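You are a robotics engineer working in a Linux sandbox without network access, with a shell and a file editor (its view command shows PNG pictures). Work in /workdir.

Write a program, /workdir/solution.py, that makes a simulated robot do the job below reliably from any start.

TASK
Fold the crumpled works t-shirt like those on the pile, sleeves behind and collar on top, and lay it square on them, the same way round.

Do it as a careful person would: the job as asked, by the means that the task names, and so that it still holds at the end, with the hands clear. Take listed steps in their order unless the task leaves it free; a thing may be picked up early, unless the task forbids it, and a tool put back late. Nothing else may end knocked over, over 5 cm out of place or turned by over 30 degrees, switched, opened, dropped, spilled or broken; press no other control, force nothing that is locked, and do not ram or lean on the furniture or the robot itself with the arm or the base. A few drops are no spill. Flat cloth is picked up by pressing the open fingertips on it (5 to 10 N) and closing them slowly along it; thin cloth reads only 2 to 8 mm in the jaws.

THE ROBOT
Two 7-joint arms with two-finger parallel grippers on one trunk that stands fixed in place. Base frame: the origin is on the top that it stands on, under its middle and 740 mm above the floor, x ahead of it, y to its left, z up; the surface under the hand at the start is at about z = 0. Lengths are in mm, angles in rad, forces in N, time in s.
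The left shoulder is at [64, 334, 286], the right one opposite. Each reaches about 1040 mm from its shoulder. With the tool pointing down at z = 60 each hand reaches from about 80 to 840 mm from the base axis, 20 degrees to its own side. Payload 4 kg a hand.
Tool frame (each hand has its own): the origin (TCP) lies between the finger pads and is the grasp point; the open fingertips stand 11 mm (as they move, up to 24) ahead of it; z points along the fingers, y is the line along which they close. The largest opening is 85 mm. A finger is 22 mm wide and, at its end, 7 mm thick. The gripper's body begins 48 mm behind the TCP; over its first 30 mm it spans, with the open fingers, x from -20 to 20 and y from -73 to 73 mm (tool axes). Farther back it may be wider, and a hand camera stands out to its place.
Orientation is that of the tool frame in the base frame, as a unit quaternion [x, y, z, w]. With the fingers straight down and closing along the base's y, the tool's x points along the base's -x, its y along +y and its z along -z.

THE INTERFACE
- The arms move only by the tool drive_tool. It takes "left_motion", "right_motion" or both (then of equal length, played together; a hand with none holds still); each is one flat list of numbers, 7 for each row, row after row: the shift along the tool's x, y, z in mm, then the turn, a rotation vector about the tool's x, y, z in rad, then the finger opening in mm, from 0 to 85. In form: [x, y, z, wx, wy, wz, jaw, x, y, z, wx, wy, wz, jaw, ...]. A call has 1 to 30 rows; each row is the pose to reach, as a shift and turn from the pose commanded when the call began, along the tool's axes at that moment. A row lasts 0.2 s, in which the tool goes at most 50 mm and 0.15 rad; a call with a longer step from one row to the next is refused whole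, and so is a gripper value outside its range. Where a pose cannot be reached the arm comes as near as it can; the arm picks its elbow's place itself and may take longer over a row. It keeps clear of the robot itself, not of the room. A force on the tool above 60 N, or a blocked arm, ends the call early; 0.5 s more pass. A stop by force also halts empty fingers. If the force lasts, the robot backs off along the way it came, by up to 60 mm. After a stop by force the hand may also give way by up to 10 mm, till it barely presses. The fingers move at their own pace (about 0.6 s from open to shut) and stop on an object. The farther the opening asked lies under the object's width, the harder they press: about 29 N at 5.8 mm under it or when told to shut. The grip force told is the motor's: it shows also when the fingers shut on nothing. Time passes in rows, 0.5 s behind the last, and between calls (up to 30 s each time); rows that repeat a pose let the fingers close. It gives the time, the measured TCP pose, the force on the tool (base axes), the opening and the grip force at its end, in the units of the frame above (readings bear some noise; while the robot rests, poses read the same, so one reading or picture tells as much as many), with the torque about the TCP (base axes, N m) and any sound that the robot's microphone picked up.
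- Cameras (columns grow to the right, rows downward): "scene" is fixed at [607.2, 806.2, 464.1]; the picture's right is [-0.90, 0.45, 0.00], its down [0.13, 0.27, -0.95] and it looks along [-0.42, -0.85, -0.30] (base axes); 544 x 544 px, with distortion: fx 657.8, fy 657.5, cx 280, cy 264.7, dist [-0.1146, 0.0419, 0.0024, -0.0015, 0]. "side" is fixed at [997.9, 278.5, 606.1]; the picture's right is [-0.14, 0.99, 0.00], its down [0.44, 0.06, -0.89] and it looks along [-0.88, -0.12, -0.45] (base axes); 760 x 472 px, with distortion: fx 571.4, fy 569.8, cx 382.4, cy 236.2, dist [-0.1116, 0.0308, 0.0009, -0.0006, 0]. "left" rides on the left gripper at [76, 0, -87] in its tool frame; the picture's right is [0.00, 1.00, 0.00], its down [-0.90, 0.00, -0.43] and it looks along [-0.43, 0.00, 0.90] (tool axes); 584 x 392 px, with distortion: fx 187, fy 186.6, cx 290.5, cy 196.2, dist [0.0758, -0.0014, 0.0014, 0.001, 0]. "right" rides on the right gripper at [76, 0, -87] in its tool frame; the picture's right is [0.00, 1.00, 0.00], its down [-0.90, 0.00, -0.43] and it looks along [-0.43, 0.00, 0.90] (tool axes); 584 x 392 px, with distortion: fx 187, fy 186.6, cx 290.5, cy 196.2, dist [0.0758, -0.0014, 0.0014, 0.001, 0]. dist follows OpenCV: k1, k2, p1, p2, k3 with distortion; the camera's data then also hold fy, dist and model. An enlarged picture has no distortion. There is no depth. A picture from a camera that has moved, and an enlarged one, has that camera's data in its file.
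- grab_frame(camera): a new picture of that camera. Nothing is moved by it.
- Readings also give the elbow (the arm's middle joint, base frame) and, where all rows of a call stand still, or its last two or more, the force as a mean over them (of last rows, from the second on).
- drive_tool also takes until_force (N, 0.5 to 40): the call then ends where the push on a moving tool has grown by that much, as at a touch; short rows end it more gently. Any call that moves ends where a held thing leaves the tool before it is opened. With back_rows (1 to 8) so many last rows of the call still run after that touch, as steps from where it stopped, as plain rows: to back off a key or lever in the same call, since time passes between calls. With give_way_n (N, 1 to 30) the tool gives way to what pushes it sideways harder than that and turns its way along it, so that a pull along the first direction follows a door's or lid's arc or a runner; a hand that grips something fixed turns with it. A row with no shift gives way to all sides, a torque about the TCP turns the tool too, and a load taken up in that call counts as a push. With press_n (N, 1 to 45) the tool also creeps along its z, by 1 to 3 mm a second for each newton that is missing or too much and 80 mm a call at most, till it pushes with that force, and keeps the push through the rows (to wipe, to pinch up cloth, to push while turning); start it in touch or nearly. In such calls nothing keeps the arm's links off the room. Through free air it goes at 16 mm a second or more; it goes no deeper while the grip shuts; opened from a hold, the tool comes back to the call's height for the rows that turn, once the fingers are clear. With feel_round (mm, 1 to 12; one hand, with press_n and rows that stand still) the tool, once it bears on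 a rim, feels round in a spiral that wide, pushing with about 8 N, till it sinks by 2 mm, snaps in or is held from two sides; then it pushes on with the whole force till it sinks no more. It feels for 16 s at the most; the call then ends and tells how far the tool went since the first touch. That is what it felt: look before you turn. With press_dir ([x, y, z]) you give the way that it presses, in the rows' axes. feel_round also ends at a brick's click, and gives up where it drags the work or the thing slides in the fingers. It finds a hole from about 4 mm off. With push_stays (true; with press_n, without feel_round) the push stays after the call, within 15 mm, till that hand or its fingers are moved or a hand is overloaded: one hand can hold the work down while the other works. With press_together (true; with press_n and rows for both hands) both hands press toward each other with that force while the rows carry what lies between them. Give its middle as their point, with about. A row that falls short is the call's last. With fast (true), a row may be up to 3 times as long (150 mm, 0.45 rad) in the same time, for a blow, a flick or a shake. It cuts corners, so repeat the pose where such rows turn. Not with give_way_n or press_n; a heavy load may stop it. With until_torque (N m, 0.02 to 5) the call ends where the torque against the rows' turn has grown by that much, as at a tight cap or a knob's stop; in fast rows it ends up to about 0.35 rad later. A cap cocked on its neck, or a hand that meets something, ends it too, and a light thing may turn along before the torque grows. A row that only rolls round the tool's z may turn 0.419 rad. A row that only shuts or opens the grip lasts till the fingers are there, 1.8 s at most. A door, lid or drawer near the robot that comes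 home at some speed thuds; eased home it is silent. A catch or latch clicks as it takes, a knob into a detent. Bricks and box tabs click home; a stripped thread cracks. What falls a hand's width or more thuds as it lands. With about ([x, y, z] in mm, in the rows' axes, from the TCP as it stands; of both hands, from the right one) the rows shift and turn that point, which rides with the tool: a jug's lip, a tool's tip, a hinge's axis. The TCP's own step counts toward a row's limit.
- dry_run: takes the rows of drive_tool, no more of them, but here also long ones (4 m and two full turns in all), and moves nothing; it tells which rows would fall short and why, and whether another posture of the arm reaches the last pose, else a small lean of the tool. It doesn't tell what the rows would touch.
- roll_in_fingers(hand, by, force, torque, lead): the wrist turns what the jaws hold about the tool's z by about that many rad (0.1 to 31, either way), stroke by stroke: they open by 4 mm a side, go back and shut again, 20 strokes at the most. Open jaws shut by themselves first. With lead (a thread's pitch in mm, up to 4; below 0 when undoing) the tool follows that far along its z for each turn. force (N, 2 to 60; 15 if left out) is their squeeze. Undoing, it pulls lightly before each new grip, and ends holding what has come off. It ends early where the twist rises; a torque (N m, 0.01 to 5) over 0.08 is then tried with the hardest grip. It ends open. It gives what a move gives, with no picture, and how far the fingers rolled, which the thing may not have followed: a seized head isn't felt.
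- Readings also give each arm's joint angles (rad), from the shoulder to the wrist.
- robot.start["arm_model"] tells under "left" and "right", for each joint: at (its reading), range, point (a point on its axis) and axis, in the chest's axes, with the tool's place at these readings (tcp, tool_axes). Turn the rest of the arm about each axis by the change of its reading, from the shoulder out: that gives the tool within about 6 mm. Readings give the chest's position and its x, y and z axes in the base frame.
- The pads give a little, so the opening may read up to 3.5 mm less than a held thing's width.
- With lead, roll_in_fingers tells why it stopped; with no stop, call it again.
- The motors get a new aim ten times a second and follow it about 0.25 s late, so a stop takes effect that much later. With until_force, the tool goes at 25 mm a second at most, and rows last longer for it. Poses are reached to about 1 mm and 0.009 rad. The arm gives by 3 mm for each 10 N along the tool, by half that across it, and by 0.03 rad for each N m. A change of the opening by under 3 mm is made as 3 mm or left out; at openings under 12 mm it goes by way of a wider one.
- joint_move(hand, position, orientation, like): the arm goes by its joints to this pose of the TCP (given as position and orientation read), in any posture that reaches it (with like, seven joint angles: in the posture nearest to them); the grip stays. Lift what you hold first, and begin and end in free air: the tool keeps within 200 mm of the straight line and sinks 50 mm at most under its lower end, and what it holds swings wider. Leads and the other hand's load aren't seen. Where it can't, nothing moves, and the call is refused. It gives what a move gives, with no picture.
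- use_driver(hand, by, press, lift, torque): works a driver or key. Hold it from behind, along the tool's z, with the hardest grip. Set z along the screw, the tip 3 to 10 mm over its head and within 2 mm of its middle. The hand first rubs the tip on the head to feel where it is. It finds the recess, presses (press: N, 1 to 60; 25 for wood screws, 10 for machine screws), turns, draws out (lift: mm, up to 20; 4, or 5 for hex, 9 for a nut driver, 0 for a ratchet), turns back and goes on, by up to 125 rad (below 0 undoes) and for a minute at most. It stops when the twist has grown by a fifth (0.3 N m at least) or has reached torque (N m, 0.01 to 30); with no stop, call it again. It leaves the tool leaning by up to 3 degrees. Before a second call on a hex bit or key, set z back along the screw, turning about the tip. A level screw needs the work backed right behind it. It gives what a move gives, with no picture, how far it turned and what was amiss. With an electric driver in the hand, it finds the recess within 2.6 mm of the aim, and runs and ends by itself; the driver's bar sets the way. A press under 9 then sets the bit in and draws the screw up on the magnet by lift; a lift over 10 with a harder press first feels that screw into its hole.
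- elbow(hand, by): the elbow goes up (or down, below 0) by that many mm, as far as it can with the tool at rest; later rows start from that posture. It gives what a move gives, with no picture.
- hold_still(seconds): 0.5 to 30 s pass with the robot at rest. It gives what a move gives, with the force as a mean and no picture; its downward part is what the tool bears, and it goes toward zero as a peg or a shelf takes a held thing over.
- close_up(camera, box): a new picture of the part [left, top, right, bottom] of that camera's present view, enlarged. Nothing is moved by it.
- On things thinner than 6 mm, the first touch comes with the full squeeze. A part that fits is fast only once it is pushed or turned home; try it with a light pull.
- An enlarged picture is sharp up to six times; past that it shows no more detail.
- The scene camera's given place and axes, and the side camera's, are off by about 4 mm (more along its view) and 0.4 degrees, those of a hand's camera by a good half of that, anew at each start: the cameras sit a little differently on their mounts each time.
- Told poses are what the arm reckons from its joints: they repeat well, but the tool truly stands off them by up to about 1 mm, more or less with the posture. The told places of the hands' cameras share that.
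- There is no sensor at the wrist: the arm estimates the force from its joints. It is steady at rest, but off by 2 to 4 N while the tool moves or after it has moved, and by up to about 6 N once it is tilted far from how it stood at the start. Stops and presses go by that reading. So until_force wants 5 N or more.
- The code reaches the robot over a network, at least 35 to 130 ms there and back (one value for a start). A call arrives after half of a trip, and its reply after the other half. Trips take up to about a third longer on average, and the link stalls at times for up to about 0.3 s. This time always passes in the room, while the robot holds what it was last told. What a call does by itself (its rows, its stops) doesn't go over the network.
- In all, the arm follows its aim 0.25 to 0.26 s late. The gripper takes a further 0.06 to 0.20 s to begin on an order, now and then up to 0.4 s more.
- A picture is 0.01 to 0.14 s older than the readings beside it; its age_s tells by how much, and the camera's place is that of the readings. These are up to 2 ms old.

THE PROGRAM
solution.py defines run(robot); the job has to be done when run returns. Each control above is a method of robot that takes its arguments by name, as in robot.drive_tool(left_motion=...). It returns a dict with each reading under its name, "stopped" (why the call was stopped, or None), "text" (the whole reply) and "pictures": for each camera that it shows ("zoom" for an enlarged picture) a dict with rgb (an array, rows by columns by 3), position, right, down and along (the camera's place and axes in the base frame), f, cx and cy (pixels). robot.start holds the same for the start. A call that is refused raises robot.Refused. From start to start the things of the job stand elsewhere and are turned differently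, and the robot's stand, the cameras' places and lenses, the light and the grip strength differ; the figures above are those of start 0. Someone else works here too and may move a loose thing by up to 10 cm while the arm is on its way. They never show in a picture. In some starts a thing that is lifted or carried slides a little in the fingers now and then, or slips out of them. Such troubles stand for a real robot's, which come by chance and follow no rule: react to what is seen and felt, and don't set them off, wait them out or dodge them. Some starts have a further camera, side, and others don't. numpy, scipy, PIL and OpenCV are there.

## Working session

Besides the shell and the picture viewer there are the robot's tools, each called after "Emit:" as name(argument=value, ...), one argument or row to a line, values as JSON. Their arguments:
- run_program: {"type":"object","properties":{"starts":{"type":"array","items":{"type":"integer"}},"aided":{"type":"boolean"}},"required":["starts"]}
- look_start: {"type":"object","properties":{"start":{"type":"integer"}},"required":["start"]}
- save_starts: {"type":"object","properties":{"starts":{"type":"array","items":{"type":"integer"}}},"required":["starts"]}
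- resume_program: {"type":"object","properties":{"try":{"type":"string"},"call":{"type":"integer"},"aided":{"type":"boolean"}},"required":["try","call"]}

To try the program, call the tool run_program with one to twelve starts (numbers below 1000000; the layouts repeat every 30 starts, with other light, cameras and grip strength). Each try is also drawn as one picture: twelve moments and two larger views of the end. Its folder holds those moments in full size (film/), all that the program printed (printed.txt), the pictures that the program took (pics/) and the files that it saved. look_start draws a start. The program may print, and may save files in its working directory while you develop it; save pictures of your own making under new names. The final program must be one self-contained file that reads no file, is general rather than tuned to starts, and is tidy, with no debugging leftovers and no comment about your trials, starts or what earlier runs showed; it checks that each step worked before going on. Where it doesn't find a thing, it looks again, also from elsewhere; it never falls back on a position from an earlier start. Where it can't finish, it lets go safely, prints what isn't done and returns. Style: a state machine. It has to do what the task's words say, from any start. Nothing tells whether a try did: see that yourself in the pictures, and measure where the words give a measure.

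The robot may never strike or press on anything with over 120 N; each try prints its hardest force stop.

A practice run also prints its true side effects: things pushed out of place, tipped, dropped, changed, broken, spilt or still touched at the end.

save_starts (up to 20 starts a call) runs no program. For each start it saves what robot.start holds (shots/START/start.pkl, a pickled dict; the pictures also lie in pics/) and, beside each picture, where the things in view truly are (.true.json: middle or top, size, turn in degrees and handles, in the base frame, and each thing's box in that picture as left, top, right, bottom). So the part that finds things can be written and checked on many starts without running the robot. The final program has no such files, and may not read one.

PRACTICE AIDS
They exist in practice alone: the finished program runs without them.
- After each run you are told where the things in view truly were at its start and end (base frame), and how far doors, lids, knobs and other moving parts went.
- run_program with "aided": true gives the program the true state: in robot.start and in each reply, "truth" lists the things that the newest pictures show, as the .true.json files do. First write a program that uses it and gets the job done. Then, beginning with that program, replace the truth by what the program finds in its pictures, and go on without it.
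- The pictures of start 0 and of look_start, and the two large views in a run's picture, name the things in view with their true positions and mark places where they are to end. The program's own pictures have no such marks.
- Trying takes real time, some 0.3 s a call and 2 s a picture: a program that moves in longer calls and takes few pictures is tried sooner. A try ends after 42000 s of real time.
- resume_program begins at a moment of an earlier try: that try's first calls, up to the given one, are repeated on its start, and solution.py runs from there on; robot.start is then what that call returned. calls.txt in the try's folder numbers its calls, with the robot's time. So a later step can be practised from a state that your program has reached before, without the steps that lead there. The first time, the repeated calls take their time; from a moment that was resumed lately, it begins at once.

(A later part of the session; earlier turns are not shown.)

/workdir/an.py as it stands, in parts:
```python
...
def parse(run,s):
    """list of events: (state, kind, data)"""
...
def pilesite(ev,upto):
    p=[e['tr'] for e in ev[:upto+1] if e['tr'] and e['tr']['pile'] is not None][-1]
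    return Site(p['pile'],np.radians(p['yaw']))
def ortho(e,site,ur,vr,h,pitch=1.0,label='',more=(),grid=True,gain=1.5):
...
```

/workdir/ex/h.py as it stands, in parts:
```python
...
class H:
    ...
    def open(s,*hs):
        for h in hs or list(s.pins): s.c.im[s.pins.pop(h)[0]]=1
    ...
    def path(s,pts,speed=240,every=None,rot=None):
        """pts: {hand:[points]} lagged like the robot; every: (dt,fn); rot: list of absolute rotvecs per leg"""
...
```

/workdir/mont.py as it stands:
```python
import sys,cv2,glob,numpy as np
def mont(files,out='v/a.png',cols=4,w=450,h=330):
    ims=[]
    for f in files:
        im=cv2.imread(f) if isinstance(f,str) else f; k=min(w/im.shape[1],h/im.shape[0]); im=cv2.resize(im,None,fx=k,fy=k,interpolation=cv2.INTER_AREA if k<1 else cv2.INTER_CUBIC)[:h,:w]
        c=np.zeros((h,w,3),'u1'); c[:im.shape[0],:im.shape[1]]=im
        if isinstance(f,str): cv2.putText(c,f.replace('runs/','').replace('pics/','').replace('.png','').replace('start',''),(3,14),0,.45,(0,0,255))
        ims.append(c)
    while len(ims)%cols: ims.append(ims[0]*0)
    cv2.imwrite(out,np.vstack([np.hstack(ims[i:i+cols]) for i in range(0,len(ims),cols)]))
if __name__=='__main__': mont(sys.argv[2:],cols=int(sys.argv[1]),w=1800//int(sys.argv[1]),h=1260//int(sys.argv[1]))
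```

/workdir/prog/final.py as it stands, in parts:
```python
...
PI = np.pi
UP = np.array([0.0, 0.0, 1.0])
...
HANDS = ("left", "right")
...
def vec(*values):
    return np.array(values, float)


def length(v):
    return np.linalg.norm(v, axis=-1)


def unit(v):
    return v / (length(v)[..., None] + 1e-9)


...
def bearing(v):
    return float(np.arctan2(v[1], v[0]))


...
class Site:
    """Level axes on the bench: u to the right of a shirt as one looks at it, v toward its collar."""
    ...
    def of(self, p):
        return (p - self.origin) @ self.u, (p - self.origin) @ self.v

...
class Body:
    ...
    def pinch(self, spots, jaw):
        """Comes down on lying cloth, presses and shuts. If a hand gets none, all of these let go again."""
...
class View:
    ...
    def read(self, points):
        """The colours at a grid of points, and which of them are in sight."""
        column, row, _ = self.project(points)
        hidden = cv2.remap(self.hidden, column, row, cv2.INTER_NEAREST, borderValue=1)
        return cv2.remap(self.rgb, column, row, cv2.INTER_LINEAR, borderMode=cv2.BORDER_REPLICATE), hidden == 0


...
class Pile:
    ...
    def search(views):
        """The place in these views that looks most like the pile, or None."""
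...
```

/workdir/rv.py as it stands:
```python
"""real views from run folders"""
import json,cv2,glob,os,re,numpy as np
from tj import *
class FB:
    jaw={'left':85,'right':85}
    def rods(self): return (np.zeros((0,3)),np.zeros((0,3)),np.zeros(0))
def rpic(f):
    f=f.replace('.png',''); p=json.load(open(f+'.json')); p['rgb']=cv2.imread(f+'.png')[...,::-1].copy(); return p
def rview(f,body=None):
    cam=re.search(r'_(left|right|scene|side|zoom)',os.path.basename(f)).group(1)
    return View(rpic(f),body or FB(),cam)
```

View /workdir/v/a.png

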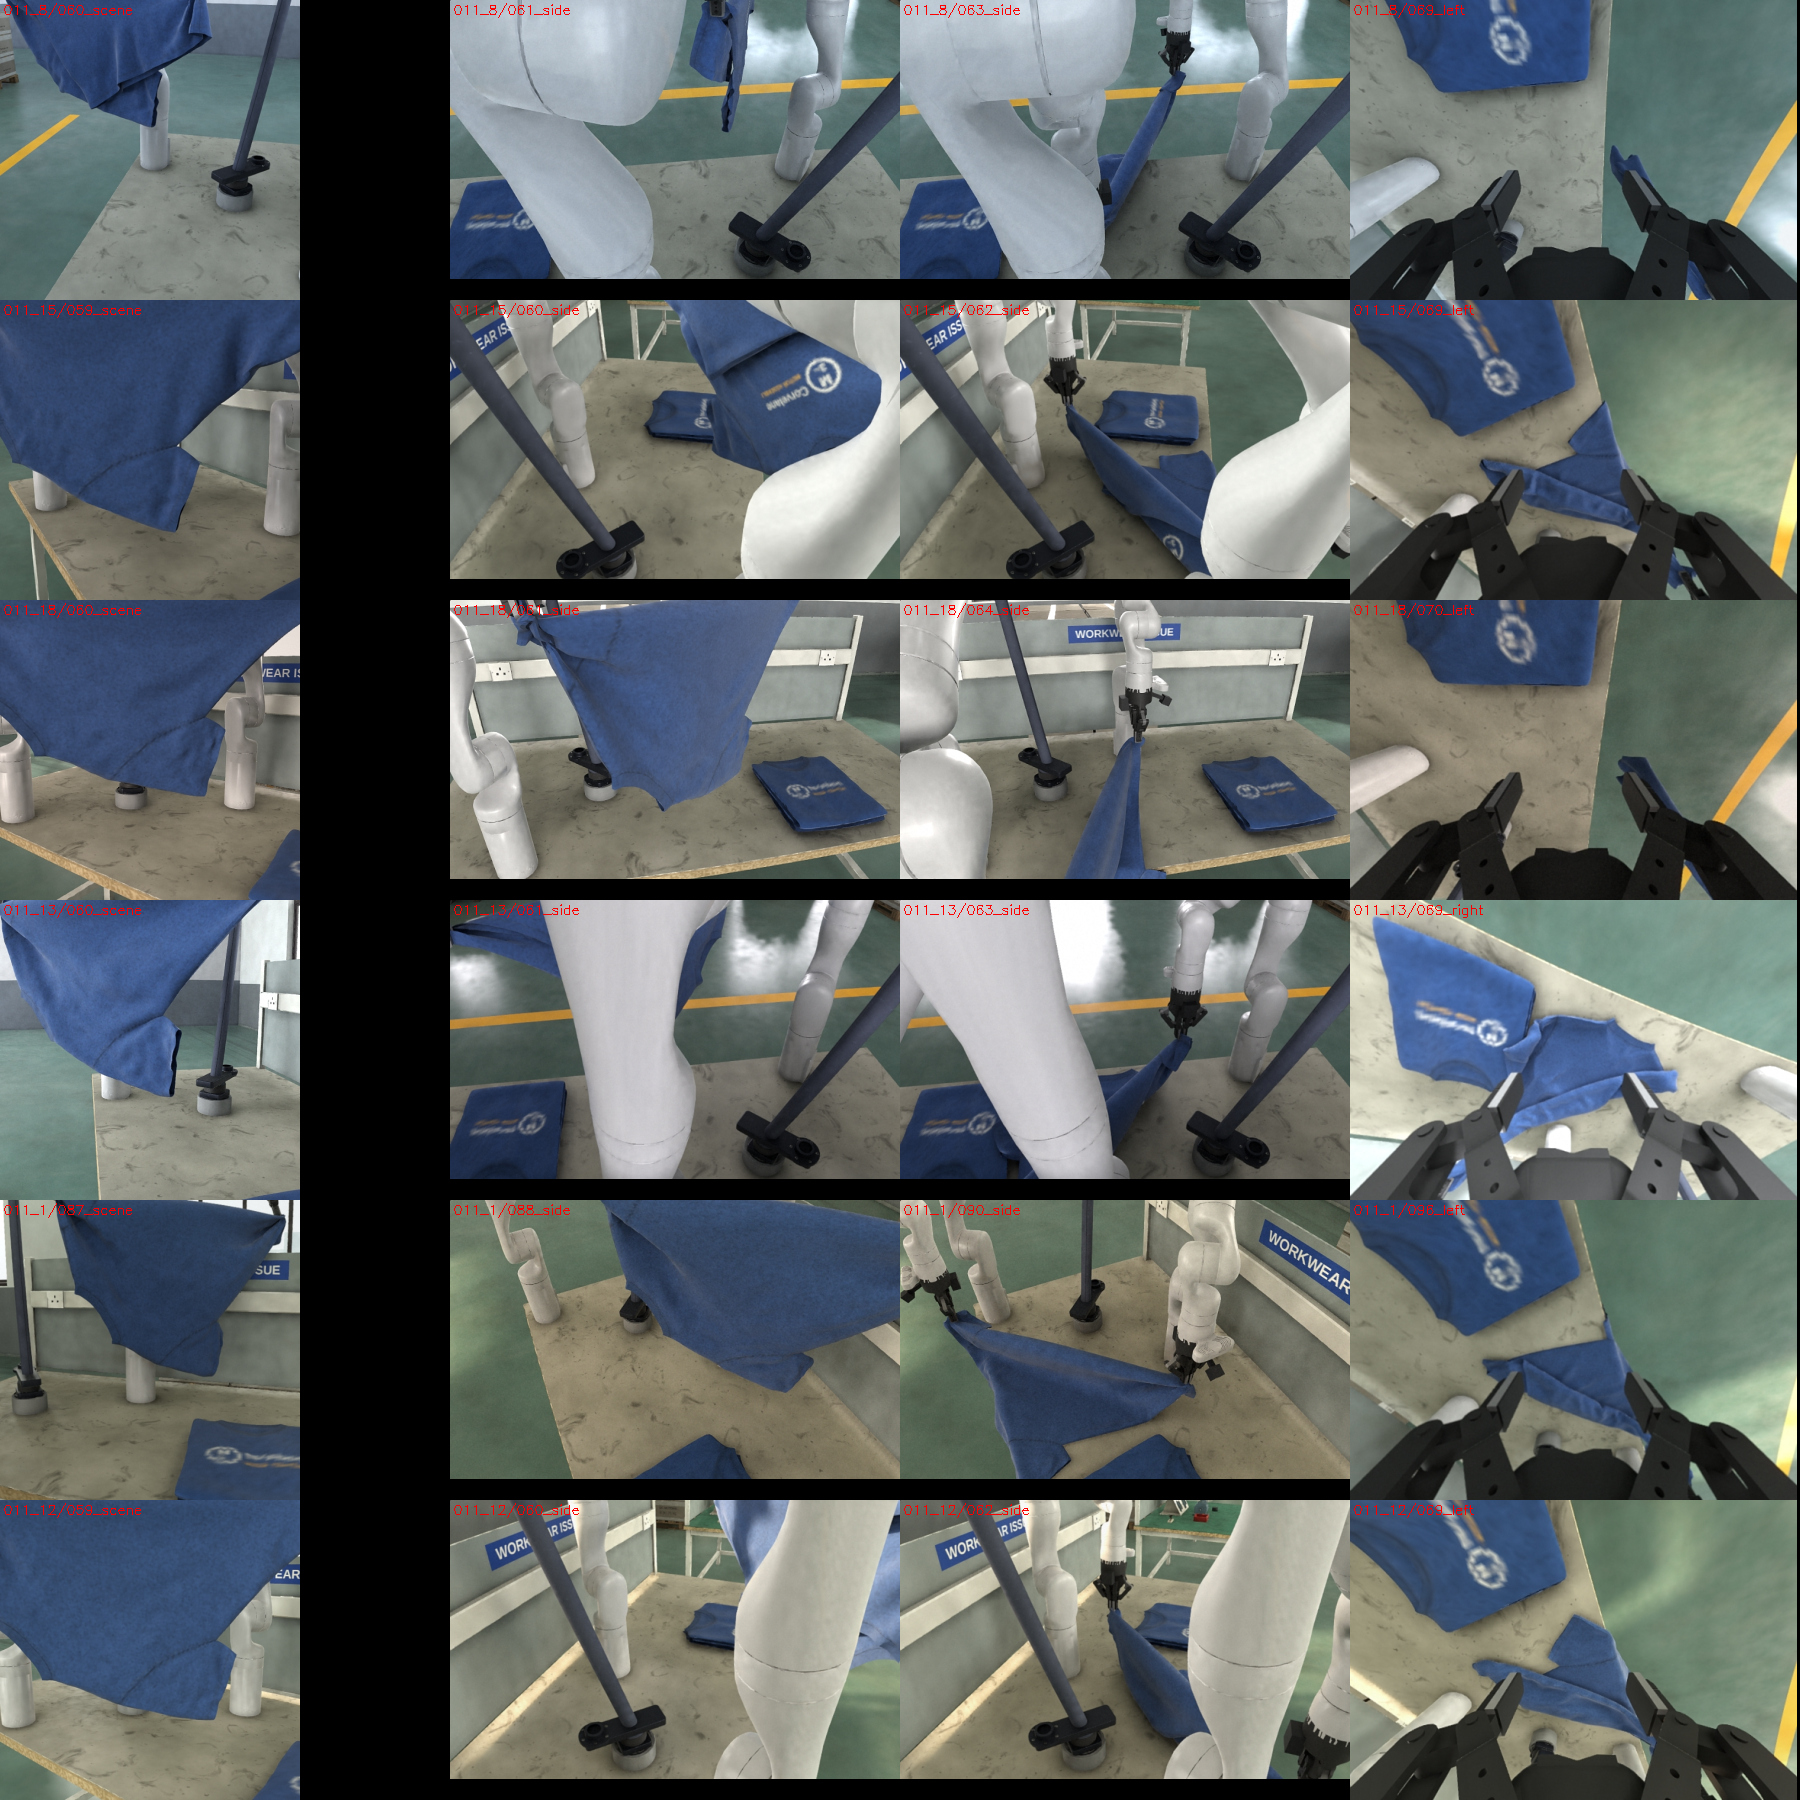

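```bash
cd /workdir; cat >> an.py <<'EOF'
def blocks(run,s):
    txt=open(f'runs/{run}_start{s}/log.txt').read(); return [(b.split()[0],b.split('\n')) for b in txt.split('== ')[1:]]
def nums(l): return np.array(re.findall(r'-?\d+\.?\d*(?:e-?\d+)?',l),float)
def tips(l): return {h:np.array(ast.literal_eval(m.group(1)),float) for h in 'lr' for m in [re.search(r'\| '+h+r' (\[.*?\])',l)] if m}
def truth_of(l):
    m=re.match(r'\s+#(\d+) pic (\w+)(.*)',l)
    if m and len(nums(m.group(3)))>=17: v=nums(m.group(3)); return np.vstack([v[:12].reshape(4,3),v[12:15]])
EOF
python3 - <<'EOF'
import sys; sys.path.insert(0,'/workdir')
from an import *
I=lambda *a:tuple(int(round(x)) for x in a)
for s in (7,8,9,12,13,15,18,0,1,2,23):
    B=blocks('011',s); pile=None
    for k,(name,L) in enumerate(B):
        if name!='take_sleeve': continue
        hd=nums(L[0].split('span=')[1].split('holding')[0]); bs=nums([l for l in L if 'best_spot' in l][0].split('->')[1]) if any('best_spot' in l for l in L) else None
        if bs is None: continue
        site=Site(bs[:3],bearing(bs[3:6])); P=B[k-1][1]; tp={}
        for l in P: tp.update(tips(l))
        C=[truth_of(l) for l in P if truth_of(l) is not None][-1]; mid=(tp['l']+tp['r'])/2; ax=unit(tp['l']-tp['r']); fw=np.cross(ax,UP)
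        free=2 if C[2,2]<C[3,2] else 3
        D=[l for l in L if 'drive' in l]; t1=tips(D[0]); T=[truth_of(l) for l in L if truth_of(l) is not None]
        pv=Site(vec(*PILE[s][:2],0),np.radians(45))
        print(s,'span,drop,at',I(*hd),'true(drop,at,fw)',I(mid[2]-C[free,2],(C[free]-mid)@ax,(C[free]-mid)@fw),'spot',I(*bs[:2]),'V',I(pv.of(bs[:3])[1]),'ang',I(np.degrees(site.angle)),'tip after trail',I(*site.of(T[0][free]),T[0][free,2]),'after rel',I(*site.of(T[-1][free]),T[-1][free,2]) if len(T)>1 else '', 'rV',I(pv.of(t1['r'])[1]))
EOF
```

```text
7 span,drop,at (672, 400, 150) true(drop,at,fw) (368, 172, -20) spot (480, 100) V (-146,) ang (0,) tip after trail (-24, 27, 2) after rel (-45, 2, 2) rV (-326,)
8 span,drop,at (672, 370, 170) true(drop,at,fw) (350, 189, -25) spot (470, 100) V (-139,) ang (17,) tip after trail (3, -11, 10) after rel (-187, -527, -487) rV (-480,)
8 span,drop,at (723, 368, 154) true(drop,at,fw) (370, 154, -22) spot (480, 100) V (-146,) ang (0,) tip after trail (36, -29, 10) after rel (25, -108, -47) rV (-349,)
8 span,drop,at (752, 420, 111) true(drop,at,fw) (422, 111, -17) spot (480, 100) V (-146,) ang (0,) tip after trail (67, -35, 7) after rel (53, -71, -48) rV (-327,)
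9 span,drop,at (685, 370, 90) true(drop,at,fw) (368, 168, -28) spot (500, 60) V (-138,) ang (0,) tip after trail (18, 80, 1) after rel (3, 66, 1) rV (-279,)
12 span,drop,at (721, 460, 85) true(drop,at,fw) (444, 98, -9) spot (480, 90) V (-153,) ang (0,) tip after trail (25, -3, 3) after rel (16, -22, 4) rV (-303,)
13 span,drop,at (754, 380, -90) true(drop,at,fw) (426, 92, -41) spot (450, 100) V (-124,) ang (0,) tip after trail (-6, 142, 24) after rel (-8, 144, 24) rV (-165,)
15 span,drop,at (715, 456, 72) true(drop,at,fw) (458, 72, 1) spot (480, 110) V (-139,) ang (0,) tip after trail (78, -29, 2) after rel (71, -68, -22) rV (-280,)
15 span,drop,at (757, 425, 105) true(drop,at,fw) (426, 106, 13) spot (480, 110) V (-139,) ang (0,) tip after trail (91, -39, 1) after rel (45, -96, -101) rV (-314,)
15 span,drop,at (764, 418, 108) true(drop,at,fw) (420, 108, 29) spot (480, 110) V (-139,) ang (0,) tip after trail (98, -39, -10) after rel (-35, -171, -285) rV (-322,)
18 span,drop,at (769, 480, 195) true(drop,at,fw) (420, 84, -13) spot (480, 100) V (-146,) ang (23,) tip after trail (-138, -129, -162) after rel (-351, -559, -474) rV (-597,)
18 span,drop,at (768, 490, 205) true(drop,at,fw) (416, 109, 22) spot (480, 100) V (-146,) ang (23,) tip after trail (-103, -128, -173) after rel (-322, -622, -495) rV (-607,)
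18 span,drop,at (743, 490, 205) true(drop,at,fw) (407, 132, 16) spot (470, 100) V (-139,) ang (17,) tip after trail (-63, -125, -94) after rel (-289, -626, -502) rV (-542,)
0 span,drop,at (674, 490, 85) true(drop,at,fw) (462, 90, -12) spot (490, 110) V (-146,) ang (0,) tip after trail (6, -10, 5) after rel (-4, -13, 4) rV (-284,)
1 span,drop,at (673, 480, 75) true(drop,at,fw) (479, 71, -5) spot (490, 110) V (-146,) ang (0,) tip after trail (95, -31, -27) after rel (48, -68, -140) rV (-271,)
1 span,drop,at (716, 456, 103) true(drop,at,fw) (456, 103, 23) spot (490, 110) V (-146,) ang (0,) tip after trail (76, -38, 2) after rel (42, -86, -123) rV (-309,)
2 span,drop,at (753, 360, 115) true(drop,at,fw) (261, -58, 41) spot (500, 130) V (-139,) ang (0,) tip after trail (-50, -191, -2) after rel (-64, -253, -76) rV (-320,)
2 span,drop,at (786, 390, 95) true(drop,at,fw) (386, 69, 24) spot (500, 130) V (-139,) ang (0,) tip after trail (68, -50, 2) after rel (-48, -187, -178) rV (-317,)
23 span,drop,at (745, 409, -177) true(drop,at,fw) (408, -177, -42) spot (470, 110) V (-132,) ang (-12,) tip after trail (52, -6, 1) after rel (36, -6, 1) rV (-48,)
```

```bash
cd /workdir; sed -n '/== take_lowest/,/== spread/p' runs/011_start12/log.txt | sed 's/ real=[0-9]*//; s/ q\[[^]]*\]//g; s/\.0\([],]\)/\1/g; s/ span=.*//' | grep -v "STOP stopped in row . (.* hand): the force on the tool changed" | cut -c1-190
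```

```text
== take_lowest t=59.9
  best_spot(<lambda>, [-0.9 -1.  -1.1 -1.2 -1.3 -1.4 -1.5 -1.6]) -> ([330. 180.   0.], [ 0.27 -0.96  0.  ])
   #31 drive 22  t=65.0 | l [427, 464, 330] w85.3 F[2, -1, 0] | r [299, 287, 845] w7.3 F[1, 1, -3]
   #32 pic side [[246, 307, 348], [329, 354, 133], [306, 346, 226], [305, 289, 828]] [251, 241, 556] 0.1 858.0 [530, 356, 29] 46.0
   #33 pic left [[236, 295, 349], [322, 360, 132], [303, 330, 224], [305, 289, 828]] [258, 230, 558] 0.1 858.0 [530, 356, 29] 46.0
   #34 pic scene [[238, 280, 349], [312, 366, 132], [296, 317, 222], [305, 289, 828]] [268, 222, 559] 0.11 858.0 [530, 356, 29] 46.0
   #35 pic side [[248, 266, 350], [297, 363, 132], [291, 315, 223], [305, 289, 828]] [282, 218, 560] 0.11 858.0 [530, 356, 29] 46.0
  lower_edge(Site, 90, 90, (View, View, View)) -> (<0>, [ 90  70  60  60 190 150 170])
   #36 drive 14  t=69.1 | r [433, -195, 499] w6.8 F[1, 0, -1]
   #37 pic side [[355, -131, 4], [441, 121, 2], [383, 23, 2], [420, -199, 484]] [395, -227, 202] 0.16 522.0 [530, 356, 29] 46.0
   #38 drive 14  t=72.7 | l [324, 200, 270] w85.3 F[0, -2, 0]
   #39 pic side [[354, -130, 4], [441, 121, 2], [383, 23, 2], [420, -198, 484]] [396, -226, 202] 0.16 522.0 [530, 356, 29] 46.0
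   #40 pic left [[354, -130, 4], [441, 121, 2], [383, 23, 2], [420, -198, 484]] [396, -226, 202] 0.16 522.0 [530, 356, 29] 46.0
  outmost(<6066>, [-0.27  0.96 -0.  ]) -> ([420.   121.14   0.  ], [ 0.27 -0.96  0.  ])
   #41 drive 8  t=75.3 | l [427, 100, 11] w45.1 F[0, -2, 0]
   #42 drive 6 {'press_n': 7} t=77.1 | l [426, 100, 1] w45.6 F[-1, -1, 4]
   #43 drive 3 {'press_n': 7} t=79.3 | l [426, 100, 4] w2.4 F[-1, 0, 6]
  pinch({left: [425.31 101.86   0.     1.14   0.     0.     0.  ]}, 45) -> True
  pinch_tip(left, [330. 180.   0.], [-0.27  0.96 -0.  ]) -> [420.   121.14   0.  ]
== examine t=79.3
   #44 pic scene [[355, -130, 4], [440, 124, 2], [383, 24, 2], [420, -198, 484]] [398, -225, 202] 0.16 522.0 [530, 356, 29] 46.0
  best_spot(margins, <-0>) -> ([390.  20.   0.], [ 1. -0.  0.])
   #45 drive 15  t=83.3 | l [390, 308, 568] w2.4 F[0, -3, -3] | r [390, -268, 570] w6.5 F[1, 0, -2]
   #46 pic side [[350, 119, 228], [392, 342, 558], [353, 108, 65], [383, -277, 554]] [393, -206, 265] 0.2 592.0 [530, 356, 29] 46.0
   #47 drive 6 {'until_force': 6} t=87.7 | l [391, 388, 567] w2.4 F[0, -6, 0] | r [390, -348, 570] w6.8 F[0, 4, -2]
  stretch(810.0) -> 735.7
   #48 pic scene [[347, 92, 312], [397, 412, 538], [381, 113, 123], [385, -356, 553]] [391, -224, 282] 0.15 591.0 [530, 356, 29] 46.0
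   #49 pic side [[344, 91, 313], [395, 412, 540], [382, 116, 125], [385, -356, 553]] [393, -223, 282] 0.15 591.0 [530, 356, 29] 46.0
  lower_edge(Site, 300, 40, (View, View)) -> (<0>, [440 440 440 440 440 440 440 440 440 440 140 130 120 110 110 160 440 440 440 440 440])
  ORACLE near [[394.  37. 520. 744.] [510. 760. 643.  20.]] drop [254.  27. 442.  14.] vision take_sleeve truth take_sleeve
== take_sleeve t=87.7
  best_spot(<lambda>, <-0>) -> ([480.  90.   0.], [ 1. -0.  0.])
   #50 drive 17  t=92.2 | l [243, 370, 150] w2.4 F[0, -4, 0] | r [244, -358, 149] w6.5 F[1, 4, 0]
   #51 pic side [[226, 101, 2], [249, 397, 118], [505, 87, 3], [233, -368, 136]] [308, -204, -52] 0.35 174.0 [530, 356, 29] 46.0
   #52 drive 3  t=93.5 | l [243, 350, 51] w2.4 F[2, -4, 1]
   #53 drive 1  t=94.8 | l [242, 350, 50] w50.0 F[0, -1, -2]
   #54 drive 3  t=96.0 | l [243, 350, 171] w50.0 F[1, 0, -1]
   #55 drive 8  t=99.0 | l [497, 98, 270] w84.8 F[0, -1, 0]
   #56 pic left [[224, 39, 2], [233, 296, 5], [496, 68, 4], [234, -370, 139]] [342, -245, -96] 0.39 174.0 [530, 356, 29] 46.0
  outmost(<13553>, [0.91 0.41 0.  ]) -> ([495.33  88.24   0.  ], [-0.8 -0.6  0. ])
   #57 drive 7  t=101.9 | l [479, 75, 10] w44.8 F[1, -1, 3]
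   #58 drive 6 {'press_n': 7} t=103.8 | l [479, 75, 1] w45.1 F[0, 0, 3]
   #59 drive 3 {'press_n': 7} t=106.2 | l [479, 74, 2] w3.5 F[-1, 0, 7]
  pinch({left: [479.3   76.28   0.     0.64   0.     0.     0.  ]}, 45) -> True
  pinch_tip(left, [480.  90.   0.], [0.91 0.41 0.  ]) -> [495.33  88.24   0.  ]
== examine t=106.2
   #60 pic scene [[224, 39, 1], [233, 296, 5], [489, 79, 1], [234, -370, 139]] [348, -243, -93] 0.39 174.0 [530, 356, 29] 46.0
  best_spot(margins, <-0>) -> ([390.  20.   0.], [ 1. -0.  0.])
   #61 drive 15  t=110.2 | l [391, 277, 567] w3.5 F[0, -1, -1] | r [391, -237, 569] w6.5 F[1, -1, 0]
   #62 pic side [[399, -224, 67], [390, 219, 22], [400, 283, 568], [383, -248, 554]] [461, -19, 381] 0.15 590.0 [530, 356, 29] 46.0
   #63 drive 8 {'until_force': 6} t=114.5 | l [392, 354, 565] w3.5 F[-2, -3, 0] | r [390, -315, 569] w6.5 F[0, 3, -1]
  stretch(810.0) -> 668.4
   #64 pic scene [[367, -233, 92], [363, 204, 56], [401, 361, 567], [385, -323, 552]] [391, -13, 454] 0.11 590.0 [530, 356, 29] 46.0
   #65 pic side [[369, -238, 95], [360, 206, 60], [401, 361, 567], [385, -323, 552]] [390, -13, 454] 0.12 590.0 [530, 356, 29] 46.0
  lower_edge(Site, 300, 40, (View, View)) -> (<0>, [440 230  70  70  70  70  70  60  60  60  60  60  50  50  50  50  50 440 440 440 440])
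  ORACLE near [[756. 527.  12. 677.] [481. 729. 676.  20.]] drop [470. 505.  -2.  13.] vision spread truth spread
== spread t=114.5
```

```bash
cd /workdir; python3 - <<'EOF'
import sys; sys.path.insert(0,'/workdir')
from an import *
I=lambda *a:tuple(int(round(x)) for x in a)
NM='H0 H1 S2 S3 N'.split()
for s in (7,8,9,11,12,13,15,18,0,1,2,23):
    B=blocks('011',s)
    for k,(name,L) in enumerate(B):
        if name!='take_lowest' or not any('lower_edge' in l for l in L): continue
        i=[n for n,l in enumerate(L) if 'lower_edge' in l][0]; tp={}
        for l in L[:i]: tp.update(tips(l))
        h='r' if 'right' in L[0] else 'l'; C=[truth_of(l) for l in L[:i] if truth_of(l) is not None][-1]; edge=nums(L[i].split('>,')[-1]).min()
        bs=nums([l for l in L if 'best_spot' in l][0].split('->')[1]); site=Site(bs[:3],bearing(bs[3:6]))
        T=[truth_of(l) for l in L[i:] if truth_of(l) is not None][-1]; low=C[:4,2].argmin()
        pin=[l for l in L if l.startswith('  pinch(')]; w=[re.findall(r' w([0-9.]+)',l) for l in L if 'press_n' in l]
        p=nums(pin[-1].split(':')[1])[:3] if pin else None
        print(s,h,'held',NM[length(C-tp[h]).argmin()],I(length(C-tp[h]).min()),'drops',I(*(tp[h][2]-C[:,2])),'est>',850-edge,'spot',I(*bs[:2]),'low',NM[low],I(*site.of(T[low]),T[low,2]),'pinch-dists',I(*length(T[:4]-p)) if pin else None,'w',w[-1] if w else None,len(pin))
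EOF
```

```text
7 r held S3 (23,) drops (485, 693, 586, 20, 279) est> 780.0 spot (320, 170) low H1 (165, 48, 2) pinch-dists (208, 69, 95, 561) w ['4.0'] 1
8 r held S3 (22,) drops (488, 688, 593, 19, 279) est> 780.0 spot (320, 170) low H1 (176, 52, 2) pinch-dists (208, 79, 109, 560) w ['8.4'] 1
8 r held S3 (18,) drops (488, 721, 627, 17, 302) est> 760.0 spot (320, 170) low H1 (31, -43, 2) pinch-dists (173, 26, 184, 584) w ['4.4'] 1
8 r held S3 (21,) drops (497, 729, 635, 21, 310) est> 810.0 spot (320, 170) low H1 (52, 2, 2) pinch-dists (173, 24, 404, 574) w ['3.2'] 1
9 r held S3 (23,) drops (486, 694, 598, 19, 284) est> 780.0 spot (330, 140) low H1 (151, 65, 2) pinch-dists (241, 72, 119, 563) w ['4.3'] 1
11 r held S3 (25,) drops (486, 691, 597, 21, 279) est> 690.0 spot (330, 180) low H1 (-41, 65, 2) pinch-dists (193, 39, 152, 578) w ['6.9'] 1
12 r held S3 (18,) drops (495, 713, 622, 17, 285) est> 790.0 spot (330, 180) low H1 (87, 91, 2) pinch-dists (243, 25, 90, 569) w ['2.4'] 1
13 r held S3 (19,) drops (474, 694, 595, 16, 280) est> 840.0 spot (320, 170) low H1 (91, 49, 2) pinch-dists (142, 23, 128, 558) w ['3.5'] 1
13 r held S2 (145,) drops (743, 576, 133, 540, 171) est> 770.0 spot (320, 170) low H0 (30, -38, 2) pinch-dists (18, 107, 492, 287) w ['4.0'] 1
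13 l held H0 (10,) drops (0, 377, 739, 547, 711) est> 750.0 spot (290, -10) low S2 (-58, 25, 26) pinch-dists (647, 434, 35, 226) w ['2.9'] 1
15 r held S3 (19,) drops (481, 700, 603, 13, 280) est> 800.0 spot (330, 180) low H1 (85, 66, 2) pinch-dists (214, 14, 111, 572) w ['2.9'] 1
15 r held S3 (21,) drops (501, 723, 632, 17, 293) est> 820.0 spot (330, 180) low H1 (-8, 33, 7) pinch-dists (249, 24, 180, 619) w ['4.0'] 1
15 r held S3 (20,) drops (498, 734, 641, 18, 314) est> 790.0 spot (330, 180) low H1 (-19, 5, 10) pinch-dists (284, 26, 170, 622) w ['3.5'] 1
18 r held S3 (19,) drops (495, 715, 621, 18, 274) est> 710.0 spot (310, 150) low H1 (-61, 50, 4) pinch-dists (352, 18, 226, 614) w ['3.2'] 1
18 r held S3 (18,) drops (503, 734, 628, 18, 288) est> 720.0 spot (310, 150) low H1 (-82, -25, 2) pinch-dists (244, 17, 184, 627) w ['4.0'] 1
18 r held S3 (15,) drops (513, 738, 641, 15, 316) est> 730.0 spot (310, 150) low H1 (-50, -37, 2) pinch-dists (216, 17, 143, 620) w ['4.8'] 1
0 r held S3 (19,) drops (491, 711, 617, 14, 280) est> 780.0 spot (320, 170) low H1 (85, 58, 5) pinch-dists (271, 14, 148, 576) w ['5.7'] 1
1 r held S3 (19,) drops (483, 700, 591, 16, 275) est> 840.0 spot (320, 160) low H1 (412, 38, -242) pinch-dists None w None 0
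1 r held S3 (18,) drops (474, 720, 620, 15, 270) est> 840.0 spot (320, 160) low H1 (161, 112, 2) pinch-dists (210, 39, 137, 540) w ['7.5'] 1
1 r held S3 (15,) drops (487, 722, 633, 14, 312) est> 840.0 spot (320, 160) low H1 (79, -39, 2) pinch-dists (190, 23, 379, 566) w ['4.5'] 1
1 r held S3 (14,) drops (496, 731, 638, 13, 313) est> 820.0 spot (320, 160) low H1 (74, -3, 2) pinch-dists (192, 28, 383, 568) w ['3.9'] 1
2 r held S3 (21,) drops (479, 696, 599, 14, 279) est> 680.0 spot (350, 200) low H1 (-68, 77, 5) pinch-dists (256, 32, 146, 598) w ['3.2'] 1
2 l held H1 (32,) drops (420, 12, 556, 779, 701) est> 790.0 spot (300, -10) low S3 (40, -31, 1) pinch-dists (471, 655, 339, 120) w ['5.2'] 1
2 r held N (47,) drops (580, 706, 400, 130, 22) est> 690.0 spot (350, 200) low H1 (-34, 7, 2) pinch-dists (232, 21, 395, 514) w ['3.2'] 1
2 l held H1 (22,) drops (416, 4, 533, 761, 675) est> 790.0 spot (300, -10) low S3 (-27, 120, 1) pinch-dists (500, 654, 331, 66) w ['3.6'] 1
23 r held S3 (18,) drops (428, 643, 555, 12, 216) est> 540.0 spot (330, 180) low H1 (166, 78, 17) pinch-dists (96, 259, 15, 518) w ['5.9'] 1
23 l held S2 (19,) drops (738, 496, -1, 680, 352) est> 800.0 spot (290, -10) low H0 (3, -97, 2) pinch-dists (29, 350, 626, 96) w ['5.3'] 1
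```

```bash
cd /workdir; cat >> an.py <<'EOF'
def tipviews(run,starts,state,gain=1.5,half=160):
    ims=[]
    for s in starts:
        ev=parse(run,s); L=open(f'runs/{run}_start{s}/log.txt').read().split('\n')
        for i,l in enumerate(L):
            if l.startswith('  outmost'):
                c=[int(m.group(1)) for x in L[:i] for m in [re.match(r'\s+#(\d+) pic',x)] if m][-1]; e=[e for e in ev if e['call']==c][0]
                if e['state']!=state or e['cam'] not in HANDS: continue
                v=nums(l.split('>,')[1]); way,tip,inw=v[:3],v[3:6],v[6:9]; site=Site(tip,bearing(way)-PI/2)
                im=ortho(e,site,(-half,half),(-half*1.4,half*.6),4.,1.0,f"{s}.{e['n']}",grid=False,gain=gain)
                P=lambda p:(int(site.of(p)[0]+half),int(half*.6-site.of(p)[1])); cv2.circle(im,P(tip),3,(0,0,255),-1); cv2.circle(im,P(tip+20*inw),8,(0,255,255),1); ims.append(im)
    return ims
EOF
python3 - <<'EOF'
import sys; sys.path.insert(0,'/workdir')
from an import *
ims=tipviews('011',(7,8,9,11,12,13,15,18,0,1,2,23),'take_lowest'); print(len(ims)); mont(ims,cols=6,w=300,h=300)
EOF
```

```text
27
```

View /workdir/v/a.png

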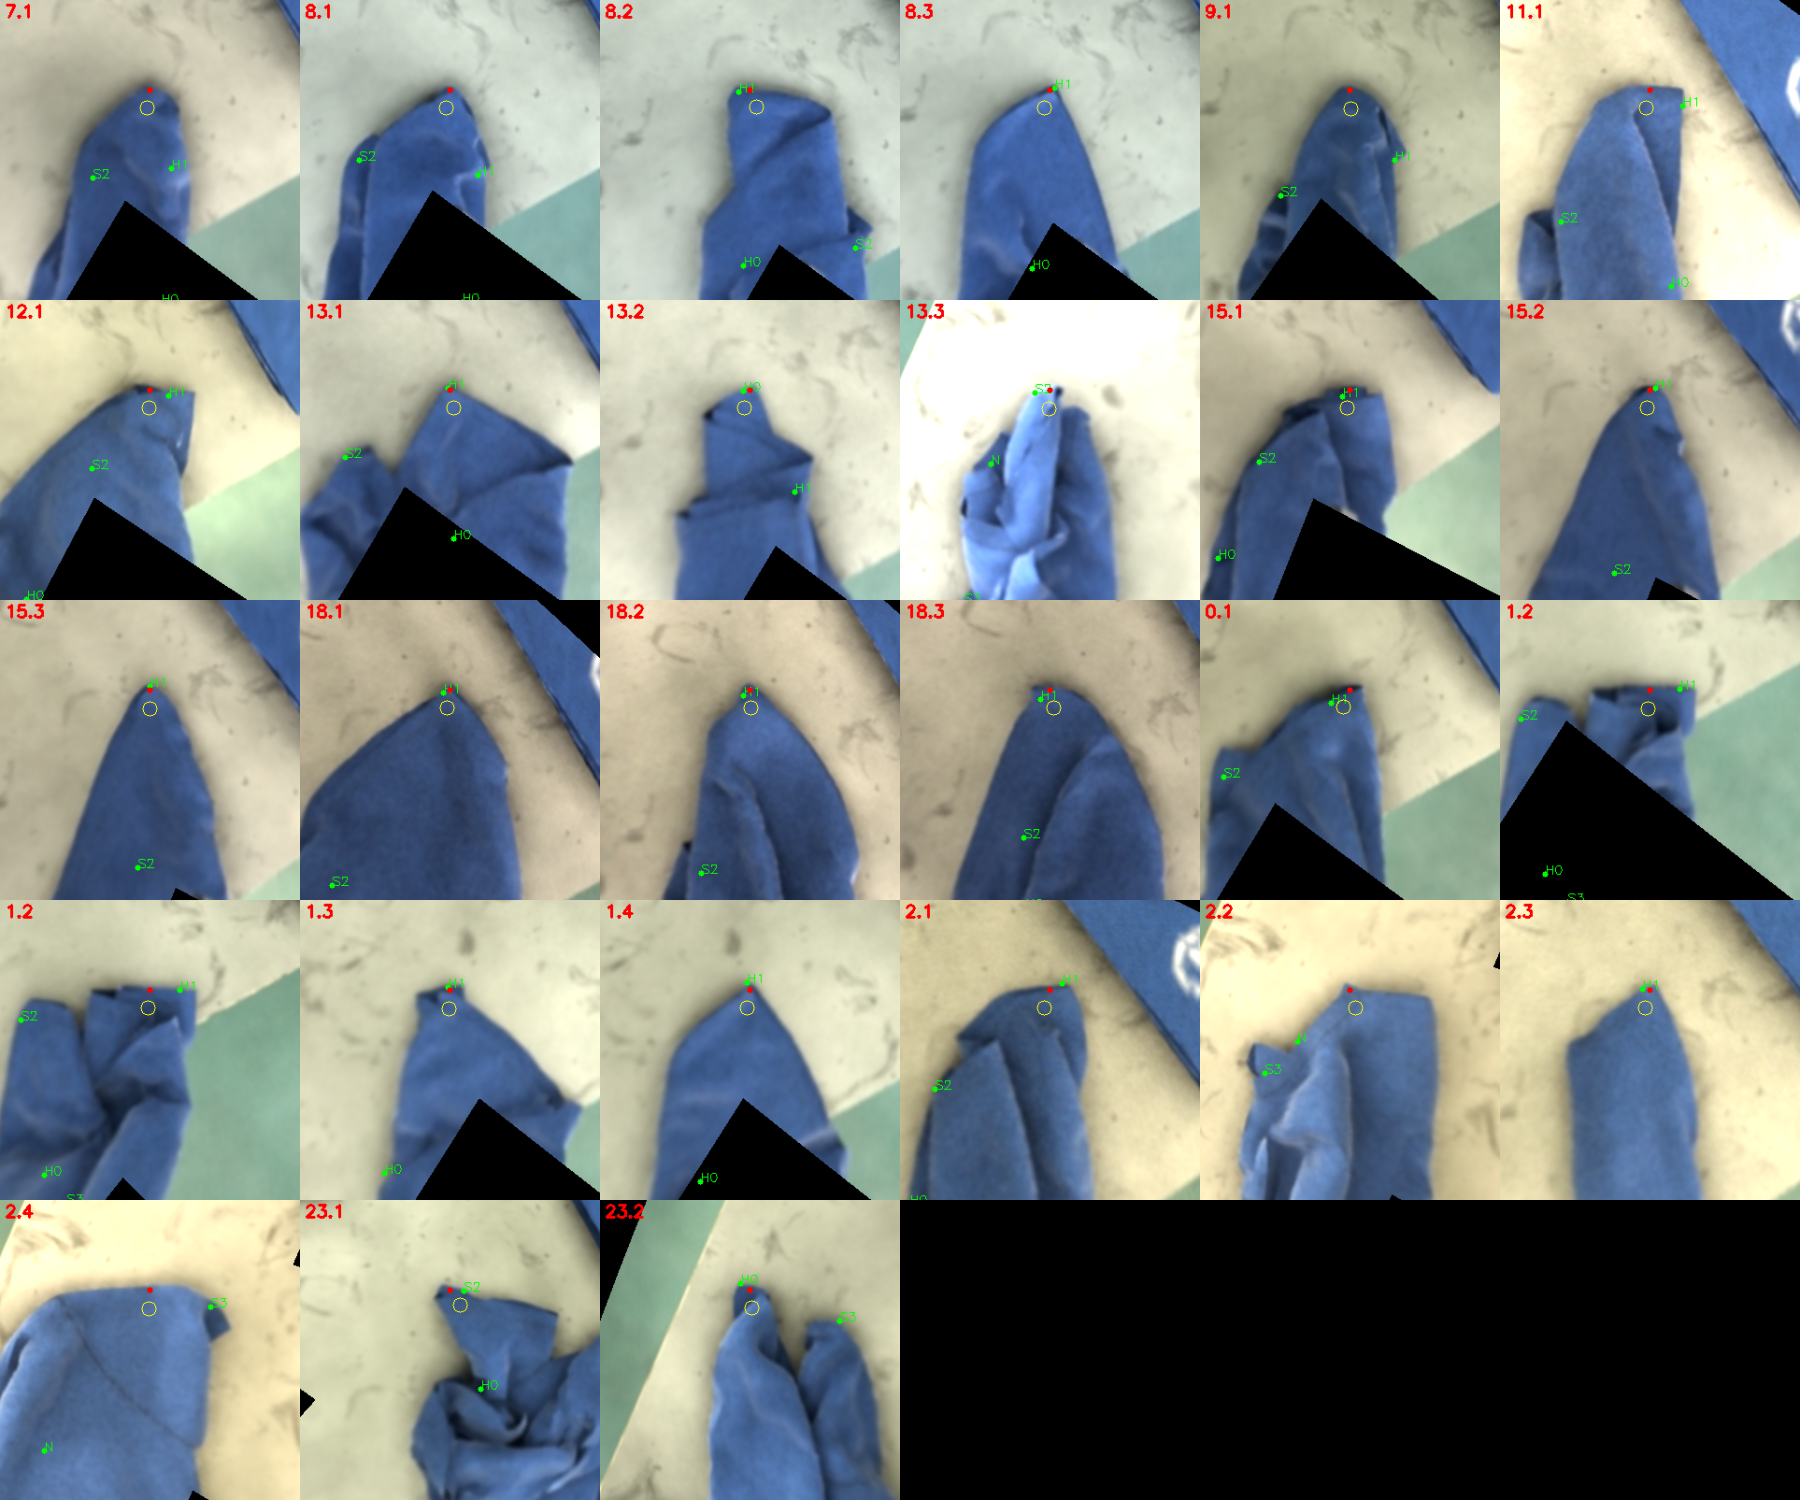

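```bash
cd /workdir; python3 - <<'EOF'
import sys; sys.path.insert(0,'/workdir')
from an import *
ims=tipviews('011',(7,9,12,13,15,0,23,2),'take_sleeve')+tipviews('011',(7,8,9,11,12,13,15,18,0,1,2,23),'pick_up'); print(len(ims)); mont(ims,cols=6,w=300,h=300)
ims=[]
for s in (7,9,12,0,23):
    ev=parse('011',s); i=[k for k,e in enumerate(ev) if e['state']=='fold_across' and e['cam'] in HANDS]
    site=pilesite(ev,i[0]); ims.append(ortho(ev[i[0]],site,(-400,400),(-260,400),6.,1.4,str(s),more=[ev[i[1]]]))
for s in (7,9,12,0,23):
    ev=parse('011',s); i=[k for k,e in enumerate(ev) if e['state']=='fold_sides' and e['cam'] in HANDS]
    site=pilesite(ev,i[0]); ims.append(ortho(ev[i[0]],site,(-480,320),(-300,360),25.,1.4,str(s)))
mont(ims[:5]+[ims[0]*0]+ims[5:],'v/b.png',cols=3,w=572,h=472)
EOF
```

```text
24
```

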